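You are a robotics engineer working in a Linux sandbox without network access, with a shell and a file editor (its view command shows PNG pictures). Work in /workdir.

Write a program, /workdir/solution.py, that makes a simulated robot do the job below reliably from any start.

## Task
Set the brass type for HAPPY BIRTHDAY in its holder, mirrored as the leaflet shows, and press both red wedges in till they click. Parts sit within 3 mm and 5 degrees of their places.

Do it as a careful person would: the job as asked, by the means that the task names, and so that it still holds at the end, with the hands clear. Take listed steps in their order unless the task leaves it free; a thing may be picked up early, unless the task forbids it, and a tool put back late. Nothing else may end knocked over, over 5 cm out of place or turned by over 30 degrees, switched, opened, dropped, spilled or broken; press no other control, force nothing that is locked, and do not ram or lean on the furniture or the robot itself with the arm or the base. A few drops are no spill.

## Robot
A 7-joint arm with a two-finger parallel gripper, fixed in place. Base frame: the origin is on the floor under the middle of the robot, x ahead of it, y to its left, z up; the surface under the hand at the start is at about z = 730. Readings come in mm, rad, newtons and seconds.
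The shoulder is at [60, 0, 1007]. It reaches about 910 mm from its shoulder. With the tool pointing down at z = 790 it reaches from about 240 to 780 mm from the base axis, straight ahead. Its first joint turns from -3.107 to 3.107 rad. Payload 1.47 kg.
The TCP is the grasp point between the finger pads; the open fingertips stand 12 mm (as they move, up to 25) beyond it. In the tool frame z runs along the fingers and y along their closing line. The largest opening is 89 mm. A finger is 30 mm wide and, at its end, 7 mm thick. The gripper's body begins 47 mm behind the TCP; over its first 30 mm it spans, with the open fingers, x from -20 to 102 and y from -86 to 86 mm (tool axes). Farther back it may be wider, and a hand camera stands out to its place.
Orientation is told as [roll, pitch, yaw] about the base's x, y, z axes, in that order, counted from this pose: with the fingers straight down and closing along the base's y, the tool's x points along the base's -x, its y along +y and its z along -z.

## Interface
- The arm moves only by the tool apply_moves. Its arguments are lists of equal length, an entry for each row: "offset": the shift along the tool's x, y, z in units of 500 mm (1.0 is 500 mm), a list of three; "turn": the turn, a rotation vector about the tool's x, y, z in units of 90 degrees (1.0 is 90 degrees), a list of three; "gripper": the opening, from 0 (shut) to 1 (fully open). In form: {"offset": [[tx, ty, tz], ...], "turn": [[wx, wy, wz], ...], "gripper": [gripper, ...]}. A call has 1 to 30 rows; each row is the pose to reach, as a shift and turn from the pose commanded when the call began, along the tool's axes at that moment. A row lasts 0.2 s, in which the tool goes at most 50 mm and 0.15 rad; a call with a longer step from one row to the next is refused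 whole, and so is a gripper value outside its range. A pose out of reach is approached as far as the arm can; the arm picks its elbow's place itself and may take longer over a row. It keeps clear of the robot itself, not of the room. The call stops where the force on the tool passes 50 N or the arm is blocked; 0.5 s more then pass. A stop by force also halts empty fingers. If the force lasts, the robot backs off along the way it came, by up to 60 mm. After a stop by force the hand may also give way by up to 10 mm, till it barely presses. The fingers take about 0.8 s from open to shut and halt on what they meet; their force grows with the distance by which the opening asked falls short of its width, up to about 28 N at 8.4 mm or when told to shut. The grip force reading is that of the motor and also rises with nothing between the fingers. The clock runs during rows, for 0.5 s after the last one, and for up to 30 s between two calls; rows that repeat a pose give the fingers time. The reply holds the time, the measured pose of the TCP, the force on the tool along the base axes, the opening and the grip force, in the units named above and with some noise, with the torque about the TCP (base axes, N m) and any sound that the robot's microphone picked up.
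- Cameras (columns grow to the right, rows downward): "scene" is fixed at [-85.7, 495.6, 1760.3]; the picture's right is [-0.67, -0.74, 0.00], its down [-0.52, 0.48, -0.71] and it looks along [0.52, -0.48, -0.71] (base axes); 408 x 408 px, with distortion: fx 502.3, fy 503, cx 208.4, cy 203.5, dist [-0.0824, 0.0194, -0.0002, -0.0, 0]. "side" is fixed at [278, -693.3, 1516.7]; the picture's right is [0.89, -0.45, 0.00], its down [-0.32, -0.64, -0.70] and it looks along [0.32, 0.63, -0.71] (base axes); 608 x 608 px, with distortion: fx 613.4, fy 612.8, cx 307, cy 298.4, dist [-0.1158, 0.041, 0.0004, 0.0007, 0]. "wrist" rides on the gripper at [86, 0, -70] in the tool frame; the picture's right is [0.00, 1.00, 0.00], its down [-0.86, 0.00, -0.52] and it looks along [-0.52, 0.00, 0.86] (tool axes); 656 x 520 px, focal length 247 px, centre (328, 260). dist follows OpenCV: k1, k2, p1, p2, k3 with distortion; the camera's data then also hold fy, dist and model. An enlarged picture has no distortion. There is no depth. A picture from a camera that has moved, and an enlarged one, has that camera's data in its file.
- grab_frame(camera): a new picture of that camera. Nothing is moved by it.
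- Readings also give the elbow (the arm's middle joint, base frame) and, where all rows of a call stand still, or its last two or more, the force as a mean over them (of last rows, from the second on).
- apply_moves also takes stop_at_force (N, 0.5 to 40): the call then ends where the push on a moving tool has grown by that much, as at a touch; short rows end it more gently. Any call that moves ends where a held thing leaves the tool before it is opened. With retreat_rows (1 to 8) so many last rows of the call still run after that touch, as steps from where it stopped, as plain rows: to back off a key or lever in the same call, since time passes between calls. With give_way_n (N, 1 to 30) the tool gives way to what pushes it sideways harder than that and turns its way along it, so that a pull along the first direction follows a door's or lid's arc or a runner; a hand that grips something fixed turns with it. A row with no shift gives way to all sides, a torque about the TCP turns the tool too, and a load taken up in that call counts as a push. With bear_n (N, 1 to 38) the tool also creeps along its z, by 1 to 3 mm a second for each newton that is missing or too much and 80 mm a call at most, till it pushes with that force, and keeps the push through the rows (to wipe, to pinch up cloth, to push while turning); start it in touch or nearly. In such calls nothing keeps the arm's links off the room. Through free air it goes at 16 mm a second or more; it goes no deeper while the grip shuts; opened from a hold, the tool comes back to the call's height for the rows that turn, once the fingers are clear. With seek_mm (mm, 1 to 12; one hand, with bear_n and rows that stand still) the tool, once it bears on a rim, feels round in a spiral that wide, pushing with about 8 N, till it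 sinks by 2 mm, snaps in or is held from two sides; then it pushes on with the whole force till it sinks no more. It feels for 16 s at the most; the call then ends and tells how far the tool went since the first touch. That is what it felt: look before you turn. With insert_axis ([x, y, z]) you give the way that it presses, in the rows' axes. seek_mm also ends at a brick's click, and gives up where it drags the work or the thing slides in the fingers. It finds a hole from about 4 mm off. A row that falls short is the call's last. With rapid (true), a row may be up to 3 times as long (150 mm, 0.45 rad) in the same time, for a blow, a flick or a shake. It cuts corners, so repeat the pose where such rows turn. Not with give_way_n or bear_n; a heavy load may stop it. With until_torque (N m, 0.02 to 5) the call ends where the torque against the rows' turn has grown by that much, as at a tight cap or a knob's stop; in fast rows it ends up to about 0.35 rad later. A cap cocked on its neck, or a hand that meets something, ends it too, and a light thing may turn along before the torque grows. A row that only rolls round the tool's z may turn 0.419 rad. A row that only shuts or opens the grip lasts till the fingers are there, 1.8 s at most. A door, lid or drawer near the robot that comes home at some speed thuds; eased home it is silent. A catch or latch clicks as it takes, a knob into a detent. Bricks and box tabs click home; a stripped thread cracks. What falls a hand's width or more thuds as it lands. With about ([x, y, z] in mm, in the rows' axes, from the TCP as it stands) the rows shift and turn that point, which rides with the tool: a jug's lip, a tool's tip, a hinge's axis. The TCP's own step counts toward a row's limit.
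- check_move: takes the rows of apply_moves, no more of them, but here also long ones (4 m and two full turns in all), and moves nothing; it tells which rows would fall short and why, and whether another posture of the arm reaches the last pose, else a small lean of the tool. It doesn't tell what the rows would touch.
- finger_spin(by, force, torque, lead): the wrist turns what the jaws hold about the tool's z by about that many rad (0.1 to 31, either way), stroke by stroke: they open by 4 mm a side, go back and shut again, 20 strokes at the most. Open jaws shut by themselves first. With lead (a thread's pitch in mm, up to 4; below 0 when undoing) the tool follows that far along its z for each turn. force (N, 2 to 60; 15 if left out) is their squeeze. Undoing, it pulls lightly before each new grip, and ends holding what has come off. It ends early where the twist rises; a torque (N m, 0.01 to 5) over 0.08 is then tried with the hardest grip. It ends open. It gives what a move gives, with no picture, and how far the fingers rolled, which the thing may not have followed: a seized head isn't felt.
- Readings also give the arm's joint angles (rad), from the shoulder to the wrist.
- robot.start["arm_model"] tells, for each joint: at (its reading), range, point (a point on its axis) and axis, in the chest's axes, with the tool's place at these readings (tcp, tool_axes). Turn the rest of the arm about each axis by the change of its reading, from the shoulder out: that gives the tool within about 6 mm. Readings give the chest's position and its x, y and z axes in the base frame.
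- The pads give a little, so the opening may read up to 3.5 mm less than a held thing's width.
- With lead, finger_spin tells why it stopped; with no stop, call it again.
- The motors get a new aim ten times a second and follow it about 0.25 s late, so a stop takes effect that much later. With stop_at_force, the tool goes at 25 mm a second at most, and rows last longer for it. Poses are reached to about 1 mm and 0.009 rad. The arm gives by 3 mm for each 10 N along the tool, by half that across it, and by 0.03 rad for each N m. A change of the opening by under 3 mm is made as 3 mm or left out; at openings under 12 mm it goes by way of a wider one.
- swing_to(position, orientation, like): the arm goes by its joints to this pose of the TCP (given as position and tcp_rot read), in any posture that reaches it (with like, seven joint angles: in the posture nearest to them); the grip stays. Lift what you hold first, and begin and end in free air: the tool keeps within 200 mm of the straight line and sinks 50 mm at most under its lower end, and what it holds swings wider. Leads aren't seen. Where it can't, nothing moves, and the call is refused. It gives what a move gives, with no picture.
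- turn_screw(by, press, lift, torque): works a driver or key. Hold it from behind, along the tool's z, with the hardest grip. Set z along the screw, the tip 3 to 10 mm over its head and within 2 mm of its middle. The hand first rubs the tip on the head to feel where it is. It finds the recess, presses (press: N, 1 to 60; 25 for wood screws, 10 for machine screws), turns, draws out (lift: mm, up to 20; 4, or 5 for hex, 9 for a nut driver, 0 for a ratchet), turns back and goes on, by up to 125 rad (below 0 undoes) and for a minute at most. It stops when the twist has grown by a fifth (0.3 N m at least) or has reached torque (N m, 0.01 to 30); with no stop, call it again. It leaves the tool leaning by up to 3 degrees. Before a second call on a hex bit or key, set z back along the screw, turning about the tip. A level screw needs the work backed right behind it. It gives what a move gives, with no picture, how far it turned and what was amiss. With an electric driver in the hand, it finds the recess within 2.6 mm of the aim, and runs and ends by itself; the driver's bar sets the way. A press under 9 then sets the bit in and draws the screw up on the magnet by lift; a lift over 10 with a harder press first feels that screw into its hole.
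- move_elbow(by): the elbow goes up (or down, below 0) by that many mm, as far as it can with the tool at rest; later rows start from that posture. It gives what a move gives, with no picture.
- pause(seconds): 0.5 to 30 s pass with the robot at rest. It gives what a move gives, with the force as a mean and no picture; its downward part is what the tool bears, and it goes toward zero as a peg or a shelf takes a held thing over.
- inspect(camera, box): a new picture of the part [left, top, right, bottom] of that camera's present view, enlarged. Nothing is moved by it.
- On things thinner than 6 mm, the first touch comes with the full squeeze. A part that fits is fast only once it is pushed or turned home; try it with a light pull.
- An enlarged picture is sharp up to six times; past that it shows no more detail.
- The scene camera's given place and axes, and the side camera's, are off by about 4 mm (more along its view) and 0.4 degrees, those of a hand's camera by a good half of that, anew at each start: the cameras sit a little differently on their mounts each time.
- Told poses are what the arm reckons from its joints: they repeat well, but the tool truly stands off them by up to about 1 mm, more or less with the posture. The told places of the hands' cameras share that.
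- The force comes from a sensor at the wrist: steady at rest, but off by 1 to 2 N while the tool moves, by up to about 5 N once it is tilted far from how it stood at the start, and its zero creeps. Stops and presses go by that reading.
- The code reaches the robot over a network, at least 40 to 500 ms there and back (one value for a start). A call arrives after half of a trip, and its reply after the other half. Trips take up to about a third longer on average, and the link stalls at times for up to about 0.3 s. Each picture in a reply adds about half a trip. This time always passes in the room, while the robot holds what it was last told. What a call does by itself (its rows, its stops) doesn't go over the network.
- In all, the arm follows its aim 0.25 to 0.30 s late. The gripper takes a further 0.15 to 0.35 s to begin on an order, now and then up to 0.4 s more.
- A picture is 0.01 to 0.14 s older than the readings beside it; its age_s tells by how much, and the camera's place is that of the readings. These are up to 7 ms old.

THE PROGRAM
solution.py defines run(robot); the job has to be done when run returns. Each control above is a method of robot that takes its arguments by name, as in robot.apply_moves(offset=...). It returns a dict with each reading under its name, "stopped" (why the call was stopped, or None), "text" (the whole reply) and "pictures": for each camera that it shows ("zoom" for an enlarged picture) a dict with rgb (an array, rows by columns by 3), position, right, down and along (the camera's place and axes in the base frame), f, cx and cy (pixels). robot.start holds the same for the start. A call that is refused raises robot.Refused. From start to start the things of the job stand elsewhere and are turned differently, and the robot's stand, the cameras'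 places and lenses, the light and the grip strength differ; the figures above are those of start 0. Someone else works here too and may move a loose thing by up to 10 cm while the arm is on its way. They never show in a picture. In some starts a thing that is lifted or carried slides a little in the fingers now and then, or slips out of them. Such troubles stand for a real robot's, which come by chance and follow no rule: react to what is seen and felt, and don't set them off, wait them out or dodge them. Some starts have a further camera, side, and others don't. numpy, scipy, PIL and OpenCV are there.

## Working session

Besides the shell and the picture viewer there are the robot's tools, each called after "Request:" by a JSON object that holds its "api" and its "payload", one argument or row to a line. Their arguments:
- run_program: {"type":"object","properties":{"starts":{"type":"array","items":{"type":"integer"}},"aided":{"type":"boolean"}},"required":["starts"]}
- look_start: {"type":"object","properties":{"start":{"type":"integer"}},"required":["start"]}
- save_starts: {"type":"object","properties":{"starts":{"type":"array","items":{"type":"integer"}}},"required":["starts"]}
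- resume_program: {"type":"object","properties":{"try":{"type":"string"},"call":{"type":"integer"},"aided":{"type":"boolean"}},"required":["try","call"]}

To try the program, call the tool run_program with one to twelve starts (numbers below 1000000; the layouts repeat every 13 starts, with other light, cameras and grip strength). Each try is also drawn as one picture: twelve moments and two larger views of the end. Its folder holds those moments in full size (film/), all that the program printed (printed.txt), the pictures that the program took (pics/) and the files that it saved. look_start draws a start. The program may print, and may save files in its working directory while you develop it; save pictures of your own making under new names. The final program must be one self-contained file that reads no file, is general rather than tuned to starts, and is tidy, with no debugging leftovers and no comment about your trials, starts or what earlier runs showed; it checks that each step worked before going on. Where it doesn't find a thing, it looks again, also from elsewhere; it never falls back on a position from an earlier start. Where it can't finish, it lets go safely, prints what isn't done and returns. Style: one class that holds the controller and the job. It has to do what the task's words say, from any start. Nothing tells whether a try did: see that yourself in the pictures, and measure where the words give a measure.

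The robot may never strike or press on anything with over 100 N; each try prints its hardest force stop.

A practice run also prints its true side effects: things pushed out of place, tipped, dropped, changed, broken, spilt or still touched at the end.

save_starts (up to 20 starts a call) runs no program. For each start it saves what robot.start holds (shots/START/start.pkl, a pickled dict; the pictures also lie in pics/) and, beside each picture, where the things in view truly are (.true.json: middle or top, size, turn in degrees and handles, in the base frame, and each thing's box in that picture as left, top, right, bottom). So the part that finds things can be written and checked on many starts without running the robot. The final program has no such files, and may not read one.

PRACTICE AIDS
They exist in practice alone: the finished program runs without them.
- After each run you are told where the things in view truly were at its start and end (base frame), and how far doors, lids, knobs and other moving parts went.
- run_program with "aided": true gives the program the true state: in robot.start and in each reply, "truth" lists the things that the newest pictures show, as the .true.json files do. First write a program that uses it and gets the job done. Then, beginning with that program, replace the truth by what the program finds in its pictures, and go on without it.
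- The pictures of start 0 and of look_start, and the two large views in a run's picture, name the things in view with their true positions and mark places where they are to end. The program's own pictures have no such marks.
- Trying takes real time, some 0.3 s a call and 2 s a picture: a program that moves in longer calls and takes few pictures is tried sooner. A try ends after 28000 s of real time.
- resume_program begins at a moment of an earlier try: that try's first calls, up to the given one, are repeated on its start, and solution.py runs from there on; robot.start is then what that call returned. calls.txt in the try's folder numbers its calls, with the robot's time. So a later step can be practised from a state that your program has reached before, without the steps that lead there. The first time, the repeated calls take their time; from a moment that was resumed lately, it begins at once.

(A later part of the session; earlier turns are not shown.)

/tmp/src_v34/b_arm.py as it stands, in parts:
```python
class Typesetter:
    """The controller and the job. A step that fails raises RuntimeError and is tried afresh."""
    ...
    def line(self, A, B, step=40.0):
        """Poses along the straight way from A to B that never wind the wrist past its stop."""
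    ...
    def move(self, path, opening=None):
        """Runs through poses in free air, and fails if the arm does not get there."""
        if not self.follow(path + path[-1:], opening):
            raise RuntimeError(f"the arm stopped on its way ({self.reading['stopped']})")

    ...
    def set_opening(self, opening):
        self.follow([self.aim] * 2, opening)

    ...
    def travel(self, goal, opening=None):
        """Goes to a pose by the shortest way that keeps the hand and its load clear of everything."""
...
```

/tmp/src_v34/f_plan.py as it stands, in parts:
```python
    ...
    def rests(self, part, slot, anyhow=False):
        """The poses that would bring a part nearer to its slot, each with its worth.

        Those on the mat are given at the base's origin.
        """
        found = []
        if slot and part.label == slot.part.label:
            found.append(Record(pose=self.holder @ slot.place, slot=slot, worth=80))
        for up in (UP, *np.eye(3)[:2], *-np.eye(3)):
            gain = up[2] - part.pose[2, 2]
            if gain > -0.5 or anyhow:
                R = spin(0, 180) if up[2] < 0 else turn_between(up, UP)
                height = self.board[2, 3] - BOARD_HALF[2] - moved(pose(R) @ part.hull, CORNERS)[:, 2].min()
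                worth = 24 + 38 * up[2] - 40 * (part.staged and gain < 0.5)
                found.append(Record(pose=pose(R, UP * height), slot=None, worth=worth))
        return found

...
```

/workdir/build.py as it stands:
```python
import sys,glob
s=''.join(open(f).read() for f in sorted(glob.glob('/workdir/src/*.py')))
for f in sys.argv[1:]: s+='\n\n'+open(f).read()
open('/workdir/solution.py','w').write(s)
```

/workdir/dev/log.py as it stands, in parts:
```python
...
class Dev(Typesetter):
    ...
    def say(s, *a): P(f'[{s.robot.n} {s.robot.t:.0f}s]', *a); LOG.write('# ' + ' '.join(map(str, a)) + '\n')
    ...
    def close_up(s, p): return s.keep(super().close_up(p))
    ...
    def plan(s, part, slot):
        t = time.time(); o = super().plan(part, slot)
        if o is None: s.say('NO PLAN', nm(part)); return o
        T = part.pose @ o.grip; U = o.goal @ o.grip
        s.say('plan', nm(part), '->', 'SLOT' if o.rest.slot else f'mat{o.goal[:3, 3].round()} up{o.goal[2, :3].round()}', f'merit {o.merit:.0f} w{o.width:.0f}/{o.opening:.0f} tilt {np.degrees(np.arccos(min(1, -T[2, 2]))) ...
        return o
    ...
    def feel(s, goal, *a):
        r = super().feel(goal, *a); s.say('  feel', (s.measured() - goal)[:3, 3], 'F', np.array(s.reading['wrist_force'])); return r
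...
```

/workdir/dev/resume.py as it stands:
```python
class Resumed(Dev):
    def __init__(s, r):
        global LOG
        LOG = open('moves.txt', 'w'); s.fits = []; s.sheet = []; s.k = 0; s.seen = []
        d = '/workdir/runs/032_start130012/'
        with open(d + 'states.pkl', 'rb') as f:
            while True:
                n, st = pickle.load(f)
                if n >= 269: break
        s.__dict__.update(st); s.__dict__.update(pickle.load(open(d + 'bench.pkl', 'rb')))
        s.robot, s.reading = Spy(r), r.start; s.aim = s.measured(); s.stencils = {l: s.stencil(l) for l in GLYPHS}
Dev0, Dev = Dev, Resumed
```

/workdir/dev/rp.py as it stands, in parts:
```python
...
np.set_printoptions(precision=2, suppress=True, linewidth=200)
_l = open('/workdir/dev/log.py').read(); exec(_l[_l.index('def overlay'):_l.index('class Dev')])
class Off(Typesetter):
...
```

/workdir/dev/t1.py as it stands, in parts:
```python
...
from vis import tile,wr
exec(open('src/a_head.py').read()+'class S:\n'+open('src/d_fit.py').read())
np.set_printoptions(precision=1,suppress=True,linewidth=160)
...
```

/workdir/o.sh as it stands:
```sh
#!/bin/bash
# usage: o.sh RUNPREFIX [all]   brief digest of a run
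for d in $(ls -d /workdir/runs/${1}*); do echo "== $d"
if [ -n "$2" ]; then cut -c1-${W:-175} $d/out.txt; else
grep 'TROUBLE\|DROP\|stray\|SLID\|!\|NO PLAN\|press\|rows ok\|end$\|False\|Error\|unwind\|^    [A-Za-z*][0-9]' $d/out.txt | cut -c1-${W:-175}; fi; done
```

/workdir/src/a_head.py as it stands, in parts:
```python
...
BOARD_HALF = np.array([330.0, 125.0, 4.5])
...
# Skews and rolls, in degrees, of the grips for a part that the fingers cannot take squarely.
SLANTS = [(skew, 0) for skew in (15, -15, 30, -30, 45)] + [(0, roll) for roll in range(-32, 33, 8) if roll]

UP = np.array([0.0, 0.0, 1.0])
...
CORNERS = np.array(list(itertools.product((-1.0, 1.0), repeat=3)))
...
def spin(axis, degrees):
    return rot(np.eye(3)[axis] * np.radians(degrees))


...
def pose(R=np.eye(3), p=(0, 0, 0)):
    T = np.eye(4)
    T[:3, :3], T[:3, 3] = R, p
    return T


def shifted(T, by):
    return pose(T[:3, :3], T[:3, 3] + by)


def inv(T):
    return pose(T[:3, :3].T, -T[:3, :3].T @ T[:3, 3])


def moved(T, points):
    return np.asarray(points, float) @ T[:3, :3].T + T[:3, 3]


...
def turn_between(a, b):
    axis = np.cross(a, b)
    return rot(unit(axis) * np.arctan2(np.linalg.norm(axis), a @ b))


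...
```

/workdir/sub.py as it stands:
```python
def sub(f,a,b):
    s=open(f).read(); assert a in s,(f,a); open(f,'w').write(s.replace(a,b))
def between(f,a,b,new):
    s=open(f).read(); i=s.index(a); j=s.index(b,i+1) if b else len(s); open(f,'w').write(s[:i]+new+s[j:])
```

```bash
cd /workdir && cat > /tmp/e.py <<'E'
from sub import *
f='src/f_plan.py'
sub(f,'depths, offsets = (3, 4, 5, 6, 7, 8, 9, 10, 12, 14, 16, 19), np.arange(-14.0, 15)','depths, offsets = (*range(3 if roll else 4, 11), 12, 14, 16, 19), np.arange(-14.0, 15)')
sub('src/a_head.py','range(-32, 33, 8)','range(-40, 41, 8)')
between(f,'        Those on the mat are given','        return found','''        Those on the mat are given at the base's origin: on one of its sides, or else tilted as it is.
        """
        found = []
        if slot and part.label == slot.part.label:
            found.append(Record(pose=self.holder @ slot.place, slot=slot, worth=80))
        sides = [turn_between(up, UP) for up in (UP, *np.eye(3)[:2], *-np.eye(3)[:2])] + [spin(0, 180)]
        for R, worth in [(side, 24) for side in sides] + [(part.pose[:3, :3], 0)]:
            if anyhow or R[2, 2] - part.pose[2, 2] > (0.5 if part.staged else -0.5):
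                height = self.board[2, 3] - BOARD_HALF[2] - moved(pose(R) @ part.hull, CORNERS)[:, 2].min()
                found.append(Record(pose=pose(R, UP * height), slot=None, worth=worth + 38 * R[2, 2]))
''')
E
PYTHONPATH=. python /tmp/e.py; export OMP_NUM_THREADS=1; time (for k in 1 2; do (python dev/toygrip.py $k) > /tmp/o$k.txt 2>&1 & done; wait); cat /tmp/o[12].txt | cut -c1-150 | grep -v 'roll8\|roll16'
```

```text
2 k16 wedge d[-0.  0.  4.] up[ 0.03 -0.46  0.89] x roll24 tilt4 w31/39 m62 6s | held w27 f0 r2 | held w27 f1 r4 | held w28 f1 r3
43 k15 wedge d[98. 38. -6.] up[-0. -1.  0.] x[ 0.94 roll24 tilt38 w25/33 m43 6s | held w-0 f1 r21 | held w15 f1 r4 | held w16 f2 r0
80 k2 A     d[-7. -3.  6.] up[ 0.79 -0.62 -0.  ] x[ roll24 tilt14 w32/40 m51 5s | held w28 f1 r7 | held w29 f1 r1 | held w29 f2 r3
100 k8 I     d[-12.   1.   1.] up[ 0.9   0.43 -0.03] NONE
107 k3 P     d[-9. -2.  4.] up[ 0.86 -0.51 -0.  ] x[ roll24 tilt6 w30/38 m32 5s | held w29 f1 r9 | held w29 f1 r1 | held w29 f1 r2
130 k6 *     d[-2.  2.  5.] up[-0.    0.55  0.84] x[ roll24 tilt9 w32/40 m95 5s | held w29 f1 r10 | held w29 f1 r1 | held w28 f1 r0
137 k15 wedge d[ 52.  34. -11.] up[1. 0. 0.] x[-0.   NONE
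10 k8 I     d[-16.  -3.   1.] up[ 0.87 -0.49  0.  ] NONE
71 k10 T     d[-5.  2.  5.] up[0.75 0.66 0.  ] x[-0 NONE
130 k15 wedge d[-1.  2.  5.] up[-0.03  0.72  0.7 ] x roll24 tilt22 w25/33 m84 5s | held w-0 f1 r24 | held w14 f6 r6 | held w14 f9 r9
139 k14 Y     d[-3.  1.  4.] up[-0.89 -0.45 -0.  ] x roll32 tilt5 w32/40 m27 5s | held w30 f3 r14 | held w31 f0 r1 | held w32 f1 r1
real	1m56.797s
user	3m26.194s
sys	0m0.403s
```

```bash
cd /workdir && sed -i 's/032_start130012/035_start2601/; s/n >= 269/n >= 118/' dev/resume.py && python - <<'E'
import re
s=open('dev/log.py').read()
s=s.replace("f'merit {o.merit:.0f} w","f'{\"\" if o.square else \"SLANT \"}merit {o.merit:.0f} w")
open('dev/log.py','w').write(s)
E
sed -i "s/NO PLAN/NO PLAN\\\\|SLANT/" o.sh; cat o.sh | tail -1; python build.py dev/log.py dev/resume.py; sed -n '116,120p' runs/035_start2601/calls.txt | cut -c1-150
```

```text
grep 'TROUBLE\|DROP\|stray\|SLID\|!\|NO PLAN\|SLANT\|press\|rows ok\|end$\|False\|Error\|unwind\|^    [A-Za-z*][0-9]' $d/out.txt | cut -c1-${W:-175}; fi; done
116 107.4 s inspect
117 107.6 s inspect
118 107.8 s inspect
119 122.9 s apply_moves
120 122.9 s inspect
```

Request:
{"api": "resume_program", "payload": {
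  "try": "035_start2601",
  "call": 118
}}

```text
start 2601: the program ran to its end; ended at 410 s after 314 calls; force stops 0; side effects: none; picture: runs/036_start2601/film.png
truly, at the start (base frame, mm): star type middle [511.0, 50.0, 751.0], turned -55.0 degrees; letter h type middle [502.0, 471.0, 751.0], turned -78.0 degrees; letter a type middle [637.0, -204.0, 741.0], turned -125.0 degrees; letter p type middle [653.0, -33.0, 751.0], turned -137.0 degrees; letter p type middle [473.0, 378.0, 743.0], turned 86.0 degrees; letter y type middle [512.0, 335.0, 751.0], turned -9.0 degrees; star type middle [602.0, -160.0, 751.0], turned 27.0 degrees; letter b type middle [629.0, 315.0, 751.0], turned 43.0 degrees; letter i type middle [612.0, -8.0, 751.0], turned 158.0 degrees; letter r type middle [503.0, 198.0, 751.0], turned -45.0 degrees; letter t type middle [565.0, 341.0, 751.0], turned -3.0 degrees; letter h type middle [560.0, 406.0, 751.0], turned -115.0 degrees; letter d type middle [562.0, 450.0, 751.0], turned 94.0 degrees; letter a type middle [737.0, -4.0, 751.0], turned 42.0 degrees; letter y type middle [738.0, -68.0, 751.0], turned -179.0 degrees; locking wedge middle [737.0, 292.0, 746.0], turned 4.0 degrees
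truly, at the end (base frame, mm): star type middle [607.0, 74.0, 759.0], turned -90.0 degrees; letter h type middle [502.0, 471.0, 751.0], turned -78.0 degrees; letter a type middle [637.0, -204.0, 741.0], turned -125.0 degrees; letter p type middle [653.0, -33.0, 751.0], turned -137.0 degrees; letter p type middle [473.0, 378.0, 743.0], turned 86.0 degrees; letter y type middle [512.0, 335.0, 751.0], turned -9.0 degrees; star type middle [602.0, -160.0, 751.0], turned 27.0 degrees; letter b type middle [629.0, 315.0, 751.0], turned 43.0 degrees; letter i type middle [612.0, -8.0, 751.0], turned 158.0 degrees; letter r type middle [503.0, 198.0, 751.0], turned -45.0 degrees; letter t type middle [565.0, 341.0, 751.0], turned -3.0 degrees; letter h type middle [606.0, 98.0, 763.0], turned -90.0 degrees; letter d type middle [562.0, 450.0, 751.0], turned 94.0 degrees; letter a type middle [737.0, -4.0, 751.0], turned 42.0 degrees; letter y type middle [738.0, -68.0, 751.0], turned -179.0 degrees; locking wedge middle [737.0, 292.0, 746.0], turned 3.0 degrees
Starting afresh: 'wrist'.
Starting afresh: 'wrist'.
Starting afresh: 'wrist'.
Starting afresh: 'wrist'.
Starting afresh: 'wrist'.
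Starting afresh: 'wrist'.
Starting afresh: 'wrist'.
Not done: set the H, set the A, set the P, set the P, set the Y, set the *, set the B, set the I, set the R, set the T, set the H, set the D, set the A, set the Y, set the wedge, set the wedge, press a wedge home, press a wedge home
#................
```

Request:
{"api": "resume_program", "payload": {
  "try": "035_start2601",
  "call": 119
}}

```text
start 2601: the program ran to its end; ended at 431 s after 318 calls; force stops 0; side effects: none; picture: runs/037_start2601/film.png
truly, at the start (base frame, mm): star type middle [511.0, 50.0, 751.0], turned -55.0 degrees; letter h type middle [502.0, 471.0, 751.0], turned -78.0 degrees; letter a type middle [637.0, -204.0, 741.0], turned -125.0 degrees; letter p type middle [653.0, -33.0, 751.0], turned -137.0 degrees; letter p type middle [473.0, 378.0, 743.0], turned 86.0 degrees; letter y type middle [512.0, 335.0, 751.0], turned -9.0 degrees; star type middle [602.0, -160.0, 751.0], turned 27.0 degrees; letter b type middle [629.0, 315.0, 751.0], turned 43.0 degrees; letter i type middle [612.0, -8.0, 751.0], turned 158.0 degrees; letter r type middle [503.0, 198.0, 751.0], turned -45.0 degrees; letter t type middle [565.0, 341.0, 751.0], turned -3.0 degrees; letter h type middle [560.0, 406.0, 751.0], turned -115.0 degrees; letter d type middle [562.0, 450.0, 751.0], turned 94.0 degrees; letter a type middle [737.0, -4.0, 751.0], turned 42.0 degrees; letter y type middle [738.0, -68.0, 751.0], turned -179.0 degrees; locking wedge middle [737.0, 292.0, 746.0], turned 4.0 degrees
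truly, at the end (base frame, mm): star type middle [607.0, 74.0, 759.0], turned -90.0 degrees; letter h type middle [502.0, 471.0, 751.0], turned -78.0 degrees; letter a type middle [637.0, -204.0, 741.0], turned -125.0 degrees; letter p type middle [653.0, -33.0, 751.0], turned -137.0 degrees; letter p type middle [473.0, 378.0, 743.0], turned 86.0 degrees; letter y type middle [512.0, 335.0, 751.0], turned -9.0 degrees; star type middle [602.0, -160.0, 751.0], turned 27.0 degrees; letter b type middle [629.0, 315.0, 751.0], turned 43.0 degrees; letter i type middle [612.0, -8.0, 751.0], turned 158.0 degrees; letter r type middle [503.0, 198.0, 751.0], turned -45.0 degrees; letter t type middle [565.0, 341.0, 751.0], turned -3.0 degrees; letter h type middle [606.0, 98.0, 763.0], turned -90.0 degrees; letter d type middle [562.0, 450.0, 751.0], turned 94.0 degrees; letter a type middle [737.0, -4.0, 751.0], turned 42.0 degrees; letter y type middle [738.0, -68.0, 751.0], turned -179.0 degrees; locking wedge middle [737.0, 292.0, 746.0], turned 3.0 degrees
Starting afresh: 'wrist'.
Starting afresh: 'wrist'.
Starting afresh: 'wrist'.
Starting afresh: 'wrist'.
Starting afresh: 'wrist'.
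Starting afresh: 'wrist'.
Starting afresh: 'wrist'.
Not done: set the H, set the A, set the P, set the P, set the Y, set the *, set the B, set the I, set the R, set the T, set the H, set the D, set the A, set the Y, set the wedge, set the wedge, press a wedge home, press a wedge home
#................
```

```bash
cd /workdir && echo "        s.robot.start = dict(r.start, pictures=r.grab_frame(camera='wrist')['pictures'])" > /tmp/l && sed -i '/s.robot, s.reading = Spy/r /tmp/l' dev/resume.py && tail -4 dev/resume.py && python build.py dev/log.py dev/resume.py; rm -rf runs/036* runs/037*/rec.pkl
```

```text
        s.__dict__.update(st); s.__dict__.update(pickle.load(open(d + 'bench.pkl', 'rb')))
        s.robot, s.reading = Spy(r), r.start; s.aim = s.measured(); s.stencils = {l: s.stencil(l) for l in GLYPHS}
        s.robot.start = dict(r.start, pictures=r.grab_frame(camera='wrist')['pictures'])
Dev0, Dev = Dev, Resumed
```

Request:
{"api": "resume_program", "payload": {
  "try": "035_start2601",
  "call": 119
}}

```text
start 2601: the program ran to its end; ended at 824 s after 462 calls; force stops 0; side effects: none; picture: runs/038_start2601/film.png
truly, at the start (base frame, mm): star type middle [511.0, 50.0, 751.0], turned -55.0 degrees; letter h type middle [502.0, 471.0, 751.0], turned -78.0 degrees; letter a type middle [637.0, -204.0, 741.0], turned -125.0 degrees; letter p type middle [653.0, -33.0, 751.0], turned -137.0 degrees; letter p type middle [473.0, 378.0, 743.0], turned 86.0 degrees; letter y type middle [512.0, 335.0, 751.0], turned -9.0 degrees; star type middle [602.0, -160.0, 751.0], turned 27.0 degrees; letter b type middle [629.0, 315.0, 751.0], turned 43.0 degrees; letter i type middle [612.0, -8.0, 751.0], turned 158.0 degrees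; letter r type middle [503.0, 198.0, 751.0], turned -45.0 degrees; letter t type middle [565.0, 341.0, 751.0], turned -3.0 degrees; letter h type middle [560.0, 406.0, 751.0], turned -115.0 degrees; letter d type middle [562.0, 450.0, 751.0], turned 94.0 degrees; letter a type middle [737.0, -4.0, 751.0], turned 42.0 degrees; letter y type middle [738.0, -68.0, 751.0], turned -179.0 degrees; locking wedge middle [737.0, 292.0, 746.0], turned 4.0 degrees
truly, at the end (base frame, mm): star type middle [608.0, 73.0, 759.0], turned -90.0 degrees; letter h type middle [563.0, 141.0, 759.0], turned -90.0 degrees; letter a type middle [563.0, 183.0, 759.0], turned -90.0 degrees; letter p type middle [608.0, 139.0, 759.0], turned -90.0 degrees; letter p type middle [608.0, 157.0, 759.0], turned -90.0 degrees; letter y type middle [608.0, 177.0, 759.0], turned -90.0 degrees; star type middle [608.0, 201.0, 759.0], turned -90.0 degrees; letter b type middle [564.0, 70.0, 759.0], turned -90.0 degrees; letter i type middle [564.0, 85.0, 759.0], turned -90.0 degrees; letter r type middle [563.0, 101.0, 759.0], turned -90.0 degrees; letter t type middle [563.0, 121.0, 759.0], turned -90.0 degrees; letter h type middle [607.0, 98.0, 759.0], turned -90.0 degrees; letter d type middle [563.0, 162.0, 759.0], turned -90.0 degrees; letter a type middle [608.0, 119.0, 759.0], turned -90.0 degrees; letter y type middle [563.0, 204.0, 759.0], turned -90.0 degrees; locking wedge middle [564.0, 223.0, 757.0], turned -90.0 degrees
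Starting afresh: the part slipped out of the fingers.
Both rows are set and locked.
#################
```

```bash
cd /workdir && W=190 ./o.sh 038 1 | sed -n '1,16p'; cat > dev/lean.py <<'E'
class Dropper(Dev):
    drops = 0; dice = np.random.default_rng(int(time.time()) + os.getpid())
    def put(s, plan, slot):
        k = [x is slot for x in s.slots].index(True)
        if not (plan.rest.slot and s.drops < 9 and slot.failures < 2 and k > 0 and s.dice.random() < (0.45 if k < 15 else 0.9)): return super().put(plan, slot)
        s.drops += 1; sg = s.dice.choice((-1, 1))
        at = np.r_[slot.place[0, 3] - s.dice.uniform(2, 9) * (k < 15), slot.place[1, 3] + sg * s.dice.uniform(2, 6), slot.place[2, 3] + s.dice.uniform(22, 36)]
        goal = s.holder @ pose(spin(2, s.dice.uniform(-6, 6)) @ spin(0, sg * s.dice.uniform(0, 25)), at) @ s.grip
        s.travel(shifted(goal, UP * 20)); s.feel(goal, 3)
        s.set_opening(plan.width + 12); lab = s.held.label; s.held = None
        s.move(s.line(s.aim, shifted(s.aim, UP * 60)))
        v = Typesetter.close_up(s, moved(s.holder, CORNERS * (110, 70, 25))); cv2.imwrite(f'drop{s.drops}.jpg', cv2.resize(v.rgb, (420, 300))[..., ::-1])
        th = s.robot.truth; th = th['things'] if isinstance(th, dict) and 'things' in th else th
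        odd = [list(t.values())[:5] for t in th if np.abs(moved(inv(s.holder), t['centre'])[:2] / (125, 75)).max() < 1 and (t['centre'][2] not in (757, 759) or list(t.values())[4] > 3)]
        s.say('DROP', s.drops, lab, 'slot', k, [(o[0][:9], o[1], o[3], o[4]) for o in odd])
        raise RuntimeError('test drop')
Dev0, Dev = Dev, Dropper
E
python build.py dev/log.py dev/lean.py
```

```text
== /workdir/runs/038_start2601
[0 0s]   unwind [-0.42  0.3   0.62  2.16 -0.45  0.51 -2.61]
[44 151s] survey 18 holder [585.31 145.85 757.49] -1.5718 board [620.71 145.52 734.99] leaf (array([780.82, 117.82, 730.49]), array([ 0.43, -0.01,  0.9 ])) 33s #................
    w0.60 w0.58 N0.69 N0.73 H0.91 Y0.89 A0.92 K0.92 D0.87 *0.88 Y0.85 T0.87 E0.96 P0.91 B0.91 R0.93 I0.85 H0.79
    stray H [606.5  98.2 761.9] up[0.   0.46 0.89] q0.79 L0.98 [10.4 12.5 10.3]
[52 179s] round H [606.5  98.2 761.9] up[0.   0.46 0.89] q0.79 L0.98 -> H [606.1  97.8 761.5] up[0.   0.47 0.88] q0.83 L0.89
[52 179s] plan H [606.1  97.8 761.5] up[0.   0.47 0.88] q0.83 L0.89 -> mat[400. 300. 741.] up[0. 0. 1.] SLANT merit 100 w28/36 tilt 20/8 tw -1.4/-0.7 g[ 0.   4.1 30.3] 5.0s
[54 192s]   hover d [ 0.15 -0.22 -0.31] 0.6deg q0.90 L0.95
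[56 196s]   feel [-0.04  0.37  0.01] F [-0.1 -0.1  0.3]
[60 201s]   hold  [-0.02  0.68 -0.02] 1.0 q0.91 L0.82 w25.5
[63 205s]   feel [-0.17 -0.14  2.63] F [ 0.6  0.4 -0.1]
[65 208s] plan H [399.9 299.8 740.8] up[0. 0. 1.] q0.83 L0.89 -> SLOT merit 144 w25/33 tilt 0/0 tw -0.7/-1.4 g[-7.   0.  26.6] 0.4s
[67 210s]   hover d [ 0.84  0.66 -0.16] 0.1deg q0.92 L0.94
[69 214s]   feel [ 0.04 -0.46 -0.07] F [0.2 0.  0. ]
[73 219s]   hold  [-0.23  0.01 -0.22] 0.6 q0.91 L0.84 w25.2
[74 219s]   holder [584.77 145.16 757.09] [ 0.3  -0.   -0.06] m0.96
```

Request:
{"api": "run_program", "payload": {
  "starts": [9,4,8,1,5,0],
  "aided": true
}}

```text
start 9: the program ran to its end; ended at 1802 s after 1198 calls; force stops 0; side effects: none; picture: runs/039_start9/film.png
truly, at the start (base frame, mm): star type middle [718.0, -208.0, 751.0], turned 46.0 degrees; letter h type middle [628.0, 327.0, 751.0], turned 171.0 degrees; letter a type middle [561.0, -268.0, 751.0], turned -41.0 degrees; letter p type middle [678.0, -90.0, 751.0], turned 25.0 degrees; letter p type middle [498.0, 124.0, 751.0], turned 48.0 degrees; letter y type middle [620.0, 371.0, 751.0], turned -1.0 degrees; star type middle [510.0, -201.0, 751.0], turned 50.0 degrees; letter b type middle [569.0, 206.0, 751.0], turned 178.0 degrees; letter i type middle [660.0, -166.0, 751.0], turned -25.0 degrees; letter r type middle [510.0, -98.0, 751.0], turned 11.0 degrees; letter t type middle [732.0, 213.0, 751.0], turned -26.0 degrees; letter h type middle [509.0, 58.0, 751.0], turned -57.0 degrees; letter d type middle [739.0, 271.0, 751.0], turned -173.0 degrees; letter a type middle [713.0, -136.0, 751.0], turned -146.0 degrees; letter y type middle [585.0, -142.0, 751.0], turned 0.0 degrees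; locking wedge middle [657.0, 160.0, 746.0], turned -93.0 degrees
truly, at the end (base frame, mm): star type middle [608.0, 101.0, 759.0], turned 90.0 degrees; letter h type middle [608.0, -3.0, 759.0], turned -90.0 degrees; letter a type middle [608.0, 19.0, 759.0], turned -90.0 degrees; letter p type middle [608.0, 39.0, 759.0], turned -90.0 degrees; letter p type middle [608.0, 57.0, 759.0], turned -90.0 degrees; letter y type middle [564.0, 104.0, 759.0], turned -90.0 degrees; star type middle [607.0, -27.0, 759.0], turned -90.0 degrees; letter b type middle [564.0, -30.0, 759.0], turned -90.0 degrees; letter i type middle [564.0, -15.0, 759.0], turned 90.0 degrees; letter r type middle [564.0, 1.0, 759.0], turned -90.0 degrees; letter t type middle [564.0, 21.0, 759.0], turned -90.0 degrees; letter h type middle [564.0, 41.0, 759.0], turned -90.0 degrees; letter d type middle [564.0, 62.0, 759.0], turned -90.0 degrees; letter a type middle [564.0, 83.0, 759.0], turned -90.0 degrees; letter y type middle [608.0, 77.0, 759.0], turned -90.0 degrees; locking wedge middle [564.0, 123.0, 757.0], turned 90.0 degrees
Starting afresh: test drop.
Starting afresh: test drop.
Starting afresh: test drop.
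Starting afresh: test drop.
Starting afresh: the part slipped out of the fingers.
Starting afresh: test drop.
Starting afresh: test drop.
Starting afresh: test drop.
Starting afresh: test drop.
Starting afresh: test drop.
Starting afresh: the arm stopped on its way (stopped in row 17: the held thing left the tool; the commanded pose is now the measured one).
Both rows are set and locked.
#################

start 4: the program ran to its end; ended at 2416 s after 1441 calls; force stops 0; side effects: none; picture: runs/039_start4/film.png
truly, at the start (base frame, mm): star type middle [482.0, -119.0, 747.0], turned -49.0 degrees; letter h type middle [498.0, 174.0, 751.0], turned -164.0 degrees; letter a type middle [481.0, 1.0, 746.0], turned -53.0 degrees; letter p type middle [655.0, -148.0, 751.0], turned 80.0 degrees; letter p type middle [621.0, 257.0, 751.0], turned -86.0 degrees; letter y type middle [758.0, 287.0, 746.0], turned 114.0 degrees; star type middle [542.0, -249.0, 751.0], turned -89.0 degrees; letter b type middle [606.0, 130.0, 751.0], turned -124.0 degrees; letter i type middle [605.0, -173.0, 751.0], turned 162.0 degrees; letter r type middle [472.0, -242.0, 740.0], turned -148.0 degrees; letter t type middle [652.0, 134.0, 751.0], turned 74.0 degrees; letter h type middle [737.0, 232.0, 751.0], turned 74.0 degrees; letter d type middle [561.0, 307.0, 751.0], turned 113.0 degrees; letter a type middle [611.0, -133.0, 751.0], turned 180.0 degrees; letter y type middle [678.0, -222.0, 751.0], turned -146.0 degrees; locking wedge middle [700.0, 149.0, 746.0], turned 112.0 degrees
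truly, at the end (base frame, mm): star type middle [608.0, 50.0, 759.0], turned 90.0 degrees; letter h type middle [563.0, -9.0, 759.0], turned -90.0 degrees; letter a type middle [564.0, 33.0, 759.0], turned -90.0 degrees; letter p type middle [608.0, 7.0, 759.0], turned -90.0 degrees; letter p type middle [608.0, -11.0, 759.0], turned -90.0 degrees; letter y type middle [608.0, 27.0, 759.0], turned -90.0 degrees; star type middle [608.0, -77.0, 759.0], turned -90.0 degrees; letter b type middle [564.0, -80.0, 759.0], turned -90.0 degrees; letter i type middle [564.0, -65.0, 759.0], turned -90.0 degrees; letter r type middle [563.0, -49.0, 759.0], turned -90.0 degrees; letter t type middle [564.0, -29.0, 759.0], turned -90.0 degrees; letter h type middle [608.0, -53.0, 759.0], turned -90.0 degrees; letter d type middle [564.0, 12.0, 759.0], turned -90.0 degrees; letter a type middle [608.0, -31.0, 759.0], turned -90.0 degrees; letter y type middle [564.0, 54.0, 759.0], turned -90.0 degrees; locking wedge middle [564.0, 73.0, 757.0], turned -90.0 degrees
Starting afresh: test drop.
Starting afresh: test drop.
Starting afresh: test drop.
Starting afresh: test drop.
Starting afresh: test drop.
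Starting afresh: test drop.
Starting afresh: the arm stopped on its way (stopped in row 9: the held thing left the tool; the commanded pose is now the measured one).
Starting afresh: test drop.
Starting afresh: the part slipped out of the fingers.
Starting afresh: test drop.
Starting afresh: the arm stopped on its way (stopped in row 9: the held thing left the tool; the commanded pose is now the measured one).
Starting afresh: the arm stopped on its way (stopped in row 16: the held thing left the tool; the commanded pose is now the measured one).
Starting afresh: test drop.
Starting afresh: the arm stopped on its way (stopped in row 5: the held thing left the tool; the commanded pose is now the measured one).
Both rows are set and locked.
#################

start 8: the program ran to its end; ended at 2424 s after 1610 calls; force stops 0; side effects: none; picture: runs/039_start8/film.png
truly, at the start (base frame, mm): star type middle [532.0, 148.0, 746.0], turned -86.0 degrees; letter h type middle [560.0, 285.0, 751.0], turned -20.0 degrees; letter a type middle [670.0, -166.0, 751.0], turned -67.0 degrees; letter p type middle [665.0, -36.0, 751.0], turned 79.0 degrees; letter p type middle [556.0, 194.0, 751.0], turned 144.0 degrees; letter y type middle [582.0, 392.0, 751.0], turned -19.0 degrees; star type middle [530.0, 85.0, 746.0], turned -59.0 degrees; letter b type middle [746.0, 326.0, 751.0], turned 3.0 degrees; letter i type middle [783.0, -60.0, 751.0], turned 119.0 degrees; letter r type middle [532.0, -144.0, 746.0], turned -135.0 degrees; letter t type middle [638.0, 306.0, 751.0], turned 13.0 degrees; letter h type middle [592.0, 474.0, 751.0], turned 35.0 degrees; letter d type middle [677.0, 482.0, 748.0], turned 147.0 degrees; letter a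 type middle [702.0, 22.0, 751.0], turned 9.0 degrees; letter y type middle [617.0, -23.0, 751.0], turned 178.0 degrees; locking wedge middle [652.0, 7.0, 746.0], turned 16.0 degrees
truly, at the end (base frame, mm): star type middle [657.0, 73.0, 759.0], turned -90.0 degrees; letter h type middle [657.0, 97.0, 759.0], turned -90.0 degrees; letter a type middle [658.0, 118.0, 759.0], turned -90.0 degrees; letter p type middle [657.0, 138.0, 759.0], turned -90.0 degrees; letter p type middle [658.0, 157.0, 759.0], turned -90.0 degrees; letter y type middle [613.0, 204.0, 759.0], turned -90.0 degrees; star type middle [658.0, 200.0, 759.0], turned -90.0 degrees; letter b type middle [613.0, 69.0, 759.0], turned -90.0 degrees; letter i type middle [613.0, 85.0, 759.0], turned 90.0 degrees; letter r type middle [613.0, 101.0, 759.0], turned -90.0 degrees; letter t type middle [613.0, 120.0, 759.0], turned -90.0 degrees; letter h type middle [613.0, 140.0, 759.0], turned -90.0 degrees; letter d type middle [613.0, 161.0, 759.0], turned -90.0 degrees; letter a type middle [613.0, 183.0, 759.0], turned -90.0 degrees; letter y type middle [657.0, 176.0, 759.0], turned -90.0 degrees; locking wedge middle [656.0, 222.0, 762.0], turned 94.0 degrees
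Starting afresh: test drop.
Starting afresh: test drop.
Starting afresh: the arm stopped on its way (stopped in row 13: the held thing left the tool; the commanded pose is now the measured one).
Starting afresh: test drop.
Starting afresh: test drop.
Starting afresh: test drop.
Starting afresh: the part slipped out of the fingers.
Starting afresh: test drop.
Starting afresh: test drop.
Starting afresh: the arm stopped on its way (None).
Starting afresh: test drop.
Starting afresh: no wedge is to be had.
Starting afresh: no wedge is to be had.
Starting afresh: no wedge is to be had.
Starting afresh: no wedge is to be had.
Starting afresh: a part is not where it was.
Starting afresh: no wedge is to be had.
Not done: set the wedge, set the wedge, press a wedge home, press a wedge home
###############..

start 1: the program ran to its end; ended at 1766 s after 1247 calls; force stops 0; side effects: none; picture: runs/039_start1/film.png
truly, at the start (base frame, mm): star type middle [511.0, 50.0, 751.0], turned -55.0 degrees; letter h type middle [502.0, 471.0, 751.0], turned -78.0 degrees; letter a type middle [637.0, -204.0, 741.0], turned -125.0 degrees; letter p type middle [653.0, -33.0, 751.0], turned -137.0 degrees; letter p type middle [473.0, 378.0, 743.0], turned 86.0 degrees; letter y type middle [512.0, 335.0, 751.0], turned -9.0 degrees; star type middle [602.0, -160.0, 751.0], turned 27.0 degrees; letter b type middle [629.0, 315.0, 751.0], turned 43.0 degrees; letter i type middle [612.0, -8.0, 751.0], turned 158.0 degrees; letter r type middle [503.0, 198.0, 751.0], turned -45.0 degrees; letter t type middle [565.0, 341.0, 751.0], turned -3.0 degrees; letter h type middle [560.0, 406.0, 751.0], turned -115.0 degrees; letter d type middle [562.0,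 450.0, 751.0], turned 94.0 degrees; letter a type middle [737.0, -4.0, 751.0], turned 42.0 degrees; letter y type middle [738.0, -68.0, 751.0], turned -179.0 degrees; locking wedge middle [737.0, 292.0, 746.0], turned 4.0 degrees
truly, at the end (base frame, mm): star type middle [608.0, 201.0, 759.0], turned -90.0 degrees; letter h type middle [608.0, 98.0, 759.0], turned -90.0 degrees; letter a type middle [564.0, 183.0, 759.0], turned -90.0 degrees; letter p type middle [608.0, 139.0, 759.0], turned -90.0 degrees; letter p type middle [608.0, 157.0, 759.0], turned -90.0 degrees; letter y type middle [564.0, 204.0, 759.0], turned -90.0 degrees; star type middle [608.0, 74.0, 759.0], turned -90.0 degrees; letter b type middle [564.0, 70.0, 759.0], turned -90.0 degrees; letter i type middle [563.0, 86.0, 759.0], turned 90.0 degrees; letter r type middle [563.0, 102.0, 759.0], turned -90.0 degrees; letter t type middle [563.0, 121.0, 759.0], turned -90.0 degrees; letter h type middle [564.0, 141.0, 759.0], turned -90.0 degrees; letter d type middle [564.0, 162.0, 759.0], turned -90.0 degrees; letter a type middle [608.0, 119.0, 759.0], turned -90.0 degrees; letter y type middle [608.0, 177.0, 759.0], turned -90.0 degrees; locking wedge middle [608.0, 223.0, 757.0], turned 90.0 degrees
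Starting afresh: test drop.
Starting afresh: test drop.
Starting afresh: test drop.
Starting afresh: test drop.
Starting afresh: test drop.
Starting afresh: a part is not where it was.
Starting afresh: test drop.
Starting afresh: test drop.
Starting afresh: test drop.
Starting afresh: test drop.
Both rows are set and locked.
#################

start 5: the program ran to its end; ended at 2491 s after 1482 calls; force stops 0; side effects: none; picture: runs/039_start5/film.png
truly, at the start (base frame, mm): star type middle [501.0, -215.0, 751.0], turned -13.0 degrees; letter h type middle [512.0, 301.0, 751.0], turned -80.0 degrees; letter a type middle [571.0, -229.0, 751.0], turned -68.0 degrees; letter p type middle [637.0, -65.0, 751.0], turned 172.0 degrees; letter p type middle [566.0, 410.0, 751.0], turned -87.0 degrees; letter y type middle [469.0, 404.0, 743.0], turned 112.0 degrees; star type middle [516.0, -168.0, 751.0], turned -79.0 degrees; letter b type middle [743.0, 315.0, 751.0], turned 148.0 degrees; letter i type middle [708.0, -70.0, 751.0], turned 95.0 degrees; letter r type middle [768.0, -178.0, 743.0], turned -97.0 degrees; letter t type middle [665.0, 220.0, 751.0], turned -140.0 degrees; letter h type middle [724.0, 417.0, 751.0], turned 74.0 degrees; letter d type middle [646.0, 447.0, 740.0], turned -171.0 degrees; letter a type middle [585.0, -40.0, 751.0], turned 106.0 degrees; letter y type middle [568.0, -88.0, 751.0], turned 157.0 degrees; locking wedge middle [709.0, 252.0, 746.0], turned 86.0 degrees
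truly, at the end (base frame, mm): star type middle [608.0, 150.0, 759.0], turned 90.0 degrees; letter h type middle [608.0, 47.0, 759.0], turned -90.0 degrees; letter a type middle [563.0, 133.0, 759.0], turned -90.0 degrees; letter p type middle [607.0, 107.0, 759.0], turned -90.0 degrees; letter p type middle [607.0, 89.0, 759.0], turned -90.0 degrees; letter y type middle [564.0, 154.0, 759.0], turned -90.0 degrees; star type middle [607.0, 23.0, 759.0], turned -90.0 degrees; letter b type middle [563.0, 19.0, 759.0], turned -90.0 degrees; letter i type middle [563.0, 35.0, 759.0], turned -90.0 degrees; letter r type middle [563.0, 51.0, 759.0], turned -90.0 degrees; letter t type middle [563.0, 71.0, 759.0], turned -90.0 degrees; letter h type middle [563.0, 91.0, 759.0], turned -90.0 degrees; letter d type middle [563.0, 112.0, 759.0], turned -90.0 degrees; letter a type middle [607.0, 69.0, 759.0], turned -90.0 degrees; letter y type middle [608.0, 127.0, 759.0], turned -90.0 degrees; locking wedge middle [561.0, 172.0, 762.0], turned -93.0 degrees
Starting afresh: test drop.
Starting afresh: the part met something on its way down.
Starting afresh: test drop.
Starting afresh: test drop.
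Starting afresh: test drop.
Starting afresh: test drop.
Starting afresh: test drop.
Starting afresh: test drop.
Starting afresh: test drop.
Starting afresh: the fingers did not get hold of a part as planned.
Starting afresh: a part is not where it was.
Starting afresh: no wedge is to be had.
Starting afresh: a part is not where it was.
Starting afresh: a part is not where it was.
Starting afresh: a part is not where it was.
Starting afresh: a part is not where it was.
Not done: set the wedge, press a wedge home
################.

start 0: the program ran to its end; ended at 2224 s after 1514 calls; force stops 0; side effects: none; picture: runs/039_start0/film.png
truly, at the start (base frame, mm): star type middle [511.0, -305.0, 751.0], turned 174.0 degrees; letter h type middle [672.0, 153.0, 751.0], turned 13.0 degrees; letter a type middle [522.0, -403.0, 751.0], turned 10.0 degrees; letter p type middle [764.0, -278.0, 739.0], turned 179.0 degrees; letter p type middle [574.0, 122.0, 751.0], turned -154.0 degrees; letter y type middle [528.0, 181.0, 751.0], turned -58.0 degrees; star type middle [609.0, -431.0, 751.0], turned 118.0 degrees; letter b type middle [735.0, 70.0, 751.0], turned -28.0 degrees; letter i type middle [733.0, -321.0, 751.0], turned 138.0 degrees; letter r type middle [580.0, -343.0, 751.0], turned -27.0 degrees; letter t type middle [599.0, 63.0, 751.0], turned 137.0 degrees; letter h type middle [507.0, 94.0, 751.0], turned -127.0 degrees; letter d type middle [759.0, 168.0, 746.0], turned 131.0 degrees; letter a type middle [690.0, -284.0, 751.0], turned 80.0 degrees; letter y type middle [643.0, -251.0, 751.0], turned -55.0 degrees; locking wedge middle [610.0, 12.0, 746.0], turned -93.0 degrees
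truly, at the end (base frame, mm): star type middle [608.0, -50.0, 759.0], turned -90.0 degrees; letter h type middle [563.0, -109.0, 759.0], turned -90.0 degrees; letter a type middle [607.0, -132.0, 759.0], turned -90.0 degrees; letter p type middle [608.0, -93.0, 759.0], turned -90.0 degrees; letter p type middle [608.0, -112.0, 759.0], turned -90.0 degrees; letter y type middle [564.0, -46.0, 759.0], turned -90.0 degrees; star type middle [607.0, -177.0, 759.0], turned -90.0 degrees; letter b type middle [564.0, -181.0, 759.0], turned -90.0 degrees; letter i type middle [563.0, -165.0, 759.0], turned 90.0 degrees; letter r type middle [563.0, -149.0, 759.0], turned -90.0 degrees; letter t type middle [563.0, -129.0, 759.0], turned -90.0 degrees; letter h type middle [608.0, -153.0, 759.0], turned -90.0 degrees; letter d type middle [564.0, -88.0, 759.0], turned -90.0 degrees; letter a type middle [564.0, -67.0, 759.0], turned -90.0 degrees; letter y type middle [608.0, -74.0, 759.0], turned -90.0 degrees; locking wedge middle [608.0, -27.0, 757.0], turned 90.0 degrees
Starting afresh: test drop.
Starting afresh: the arm stopped on its way (stopped in row 1: the held thing left the tool; the commanded pose is now the measured one).
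Starting afresh: the arm stopped on its way (stopped in row 8: the held thing left the tool; the commanded pose is now the measured one).
Starting afresh: test drop.
Starting afresh: test drop.
Starting afresh: test drop.
Starting afresh: test drop.
Starting afresh: the arm stopped on its way (stopped in row 10: the held thing left the tool; the commanded pose is now the measured one).
Starting afresh: test drop.
Starting afresh: the arm stopped on its way (stopped in row 21: the held thing left the tool; the commanded pose is now the measured one).
Starting afresh: test drop.
Starting afresh: test drop.
Starting afresh: the fingers did not get hold of a part as planned.
Starting afresh: test drop.
Both rows are set and locked.
#################
```

```bash
cd /workdir && ls && wc -l src/*.py
```

```text
build.py
data
dev
o.sh
out.txt
pics
runs
shots
solution.py
src
start0
sub.py
tr.py
  250 src/a_head.py
  170 src/b_arm.py
   67 src/c_eye.py
  283 src/d_fit.py
  296 src/e_scene.py
  152 src/f_plan.py
  254 src/g_job.py
 1472 total
```

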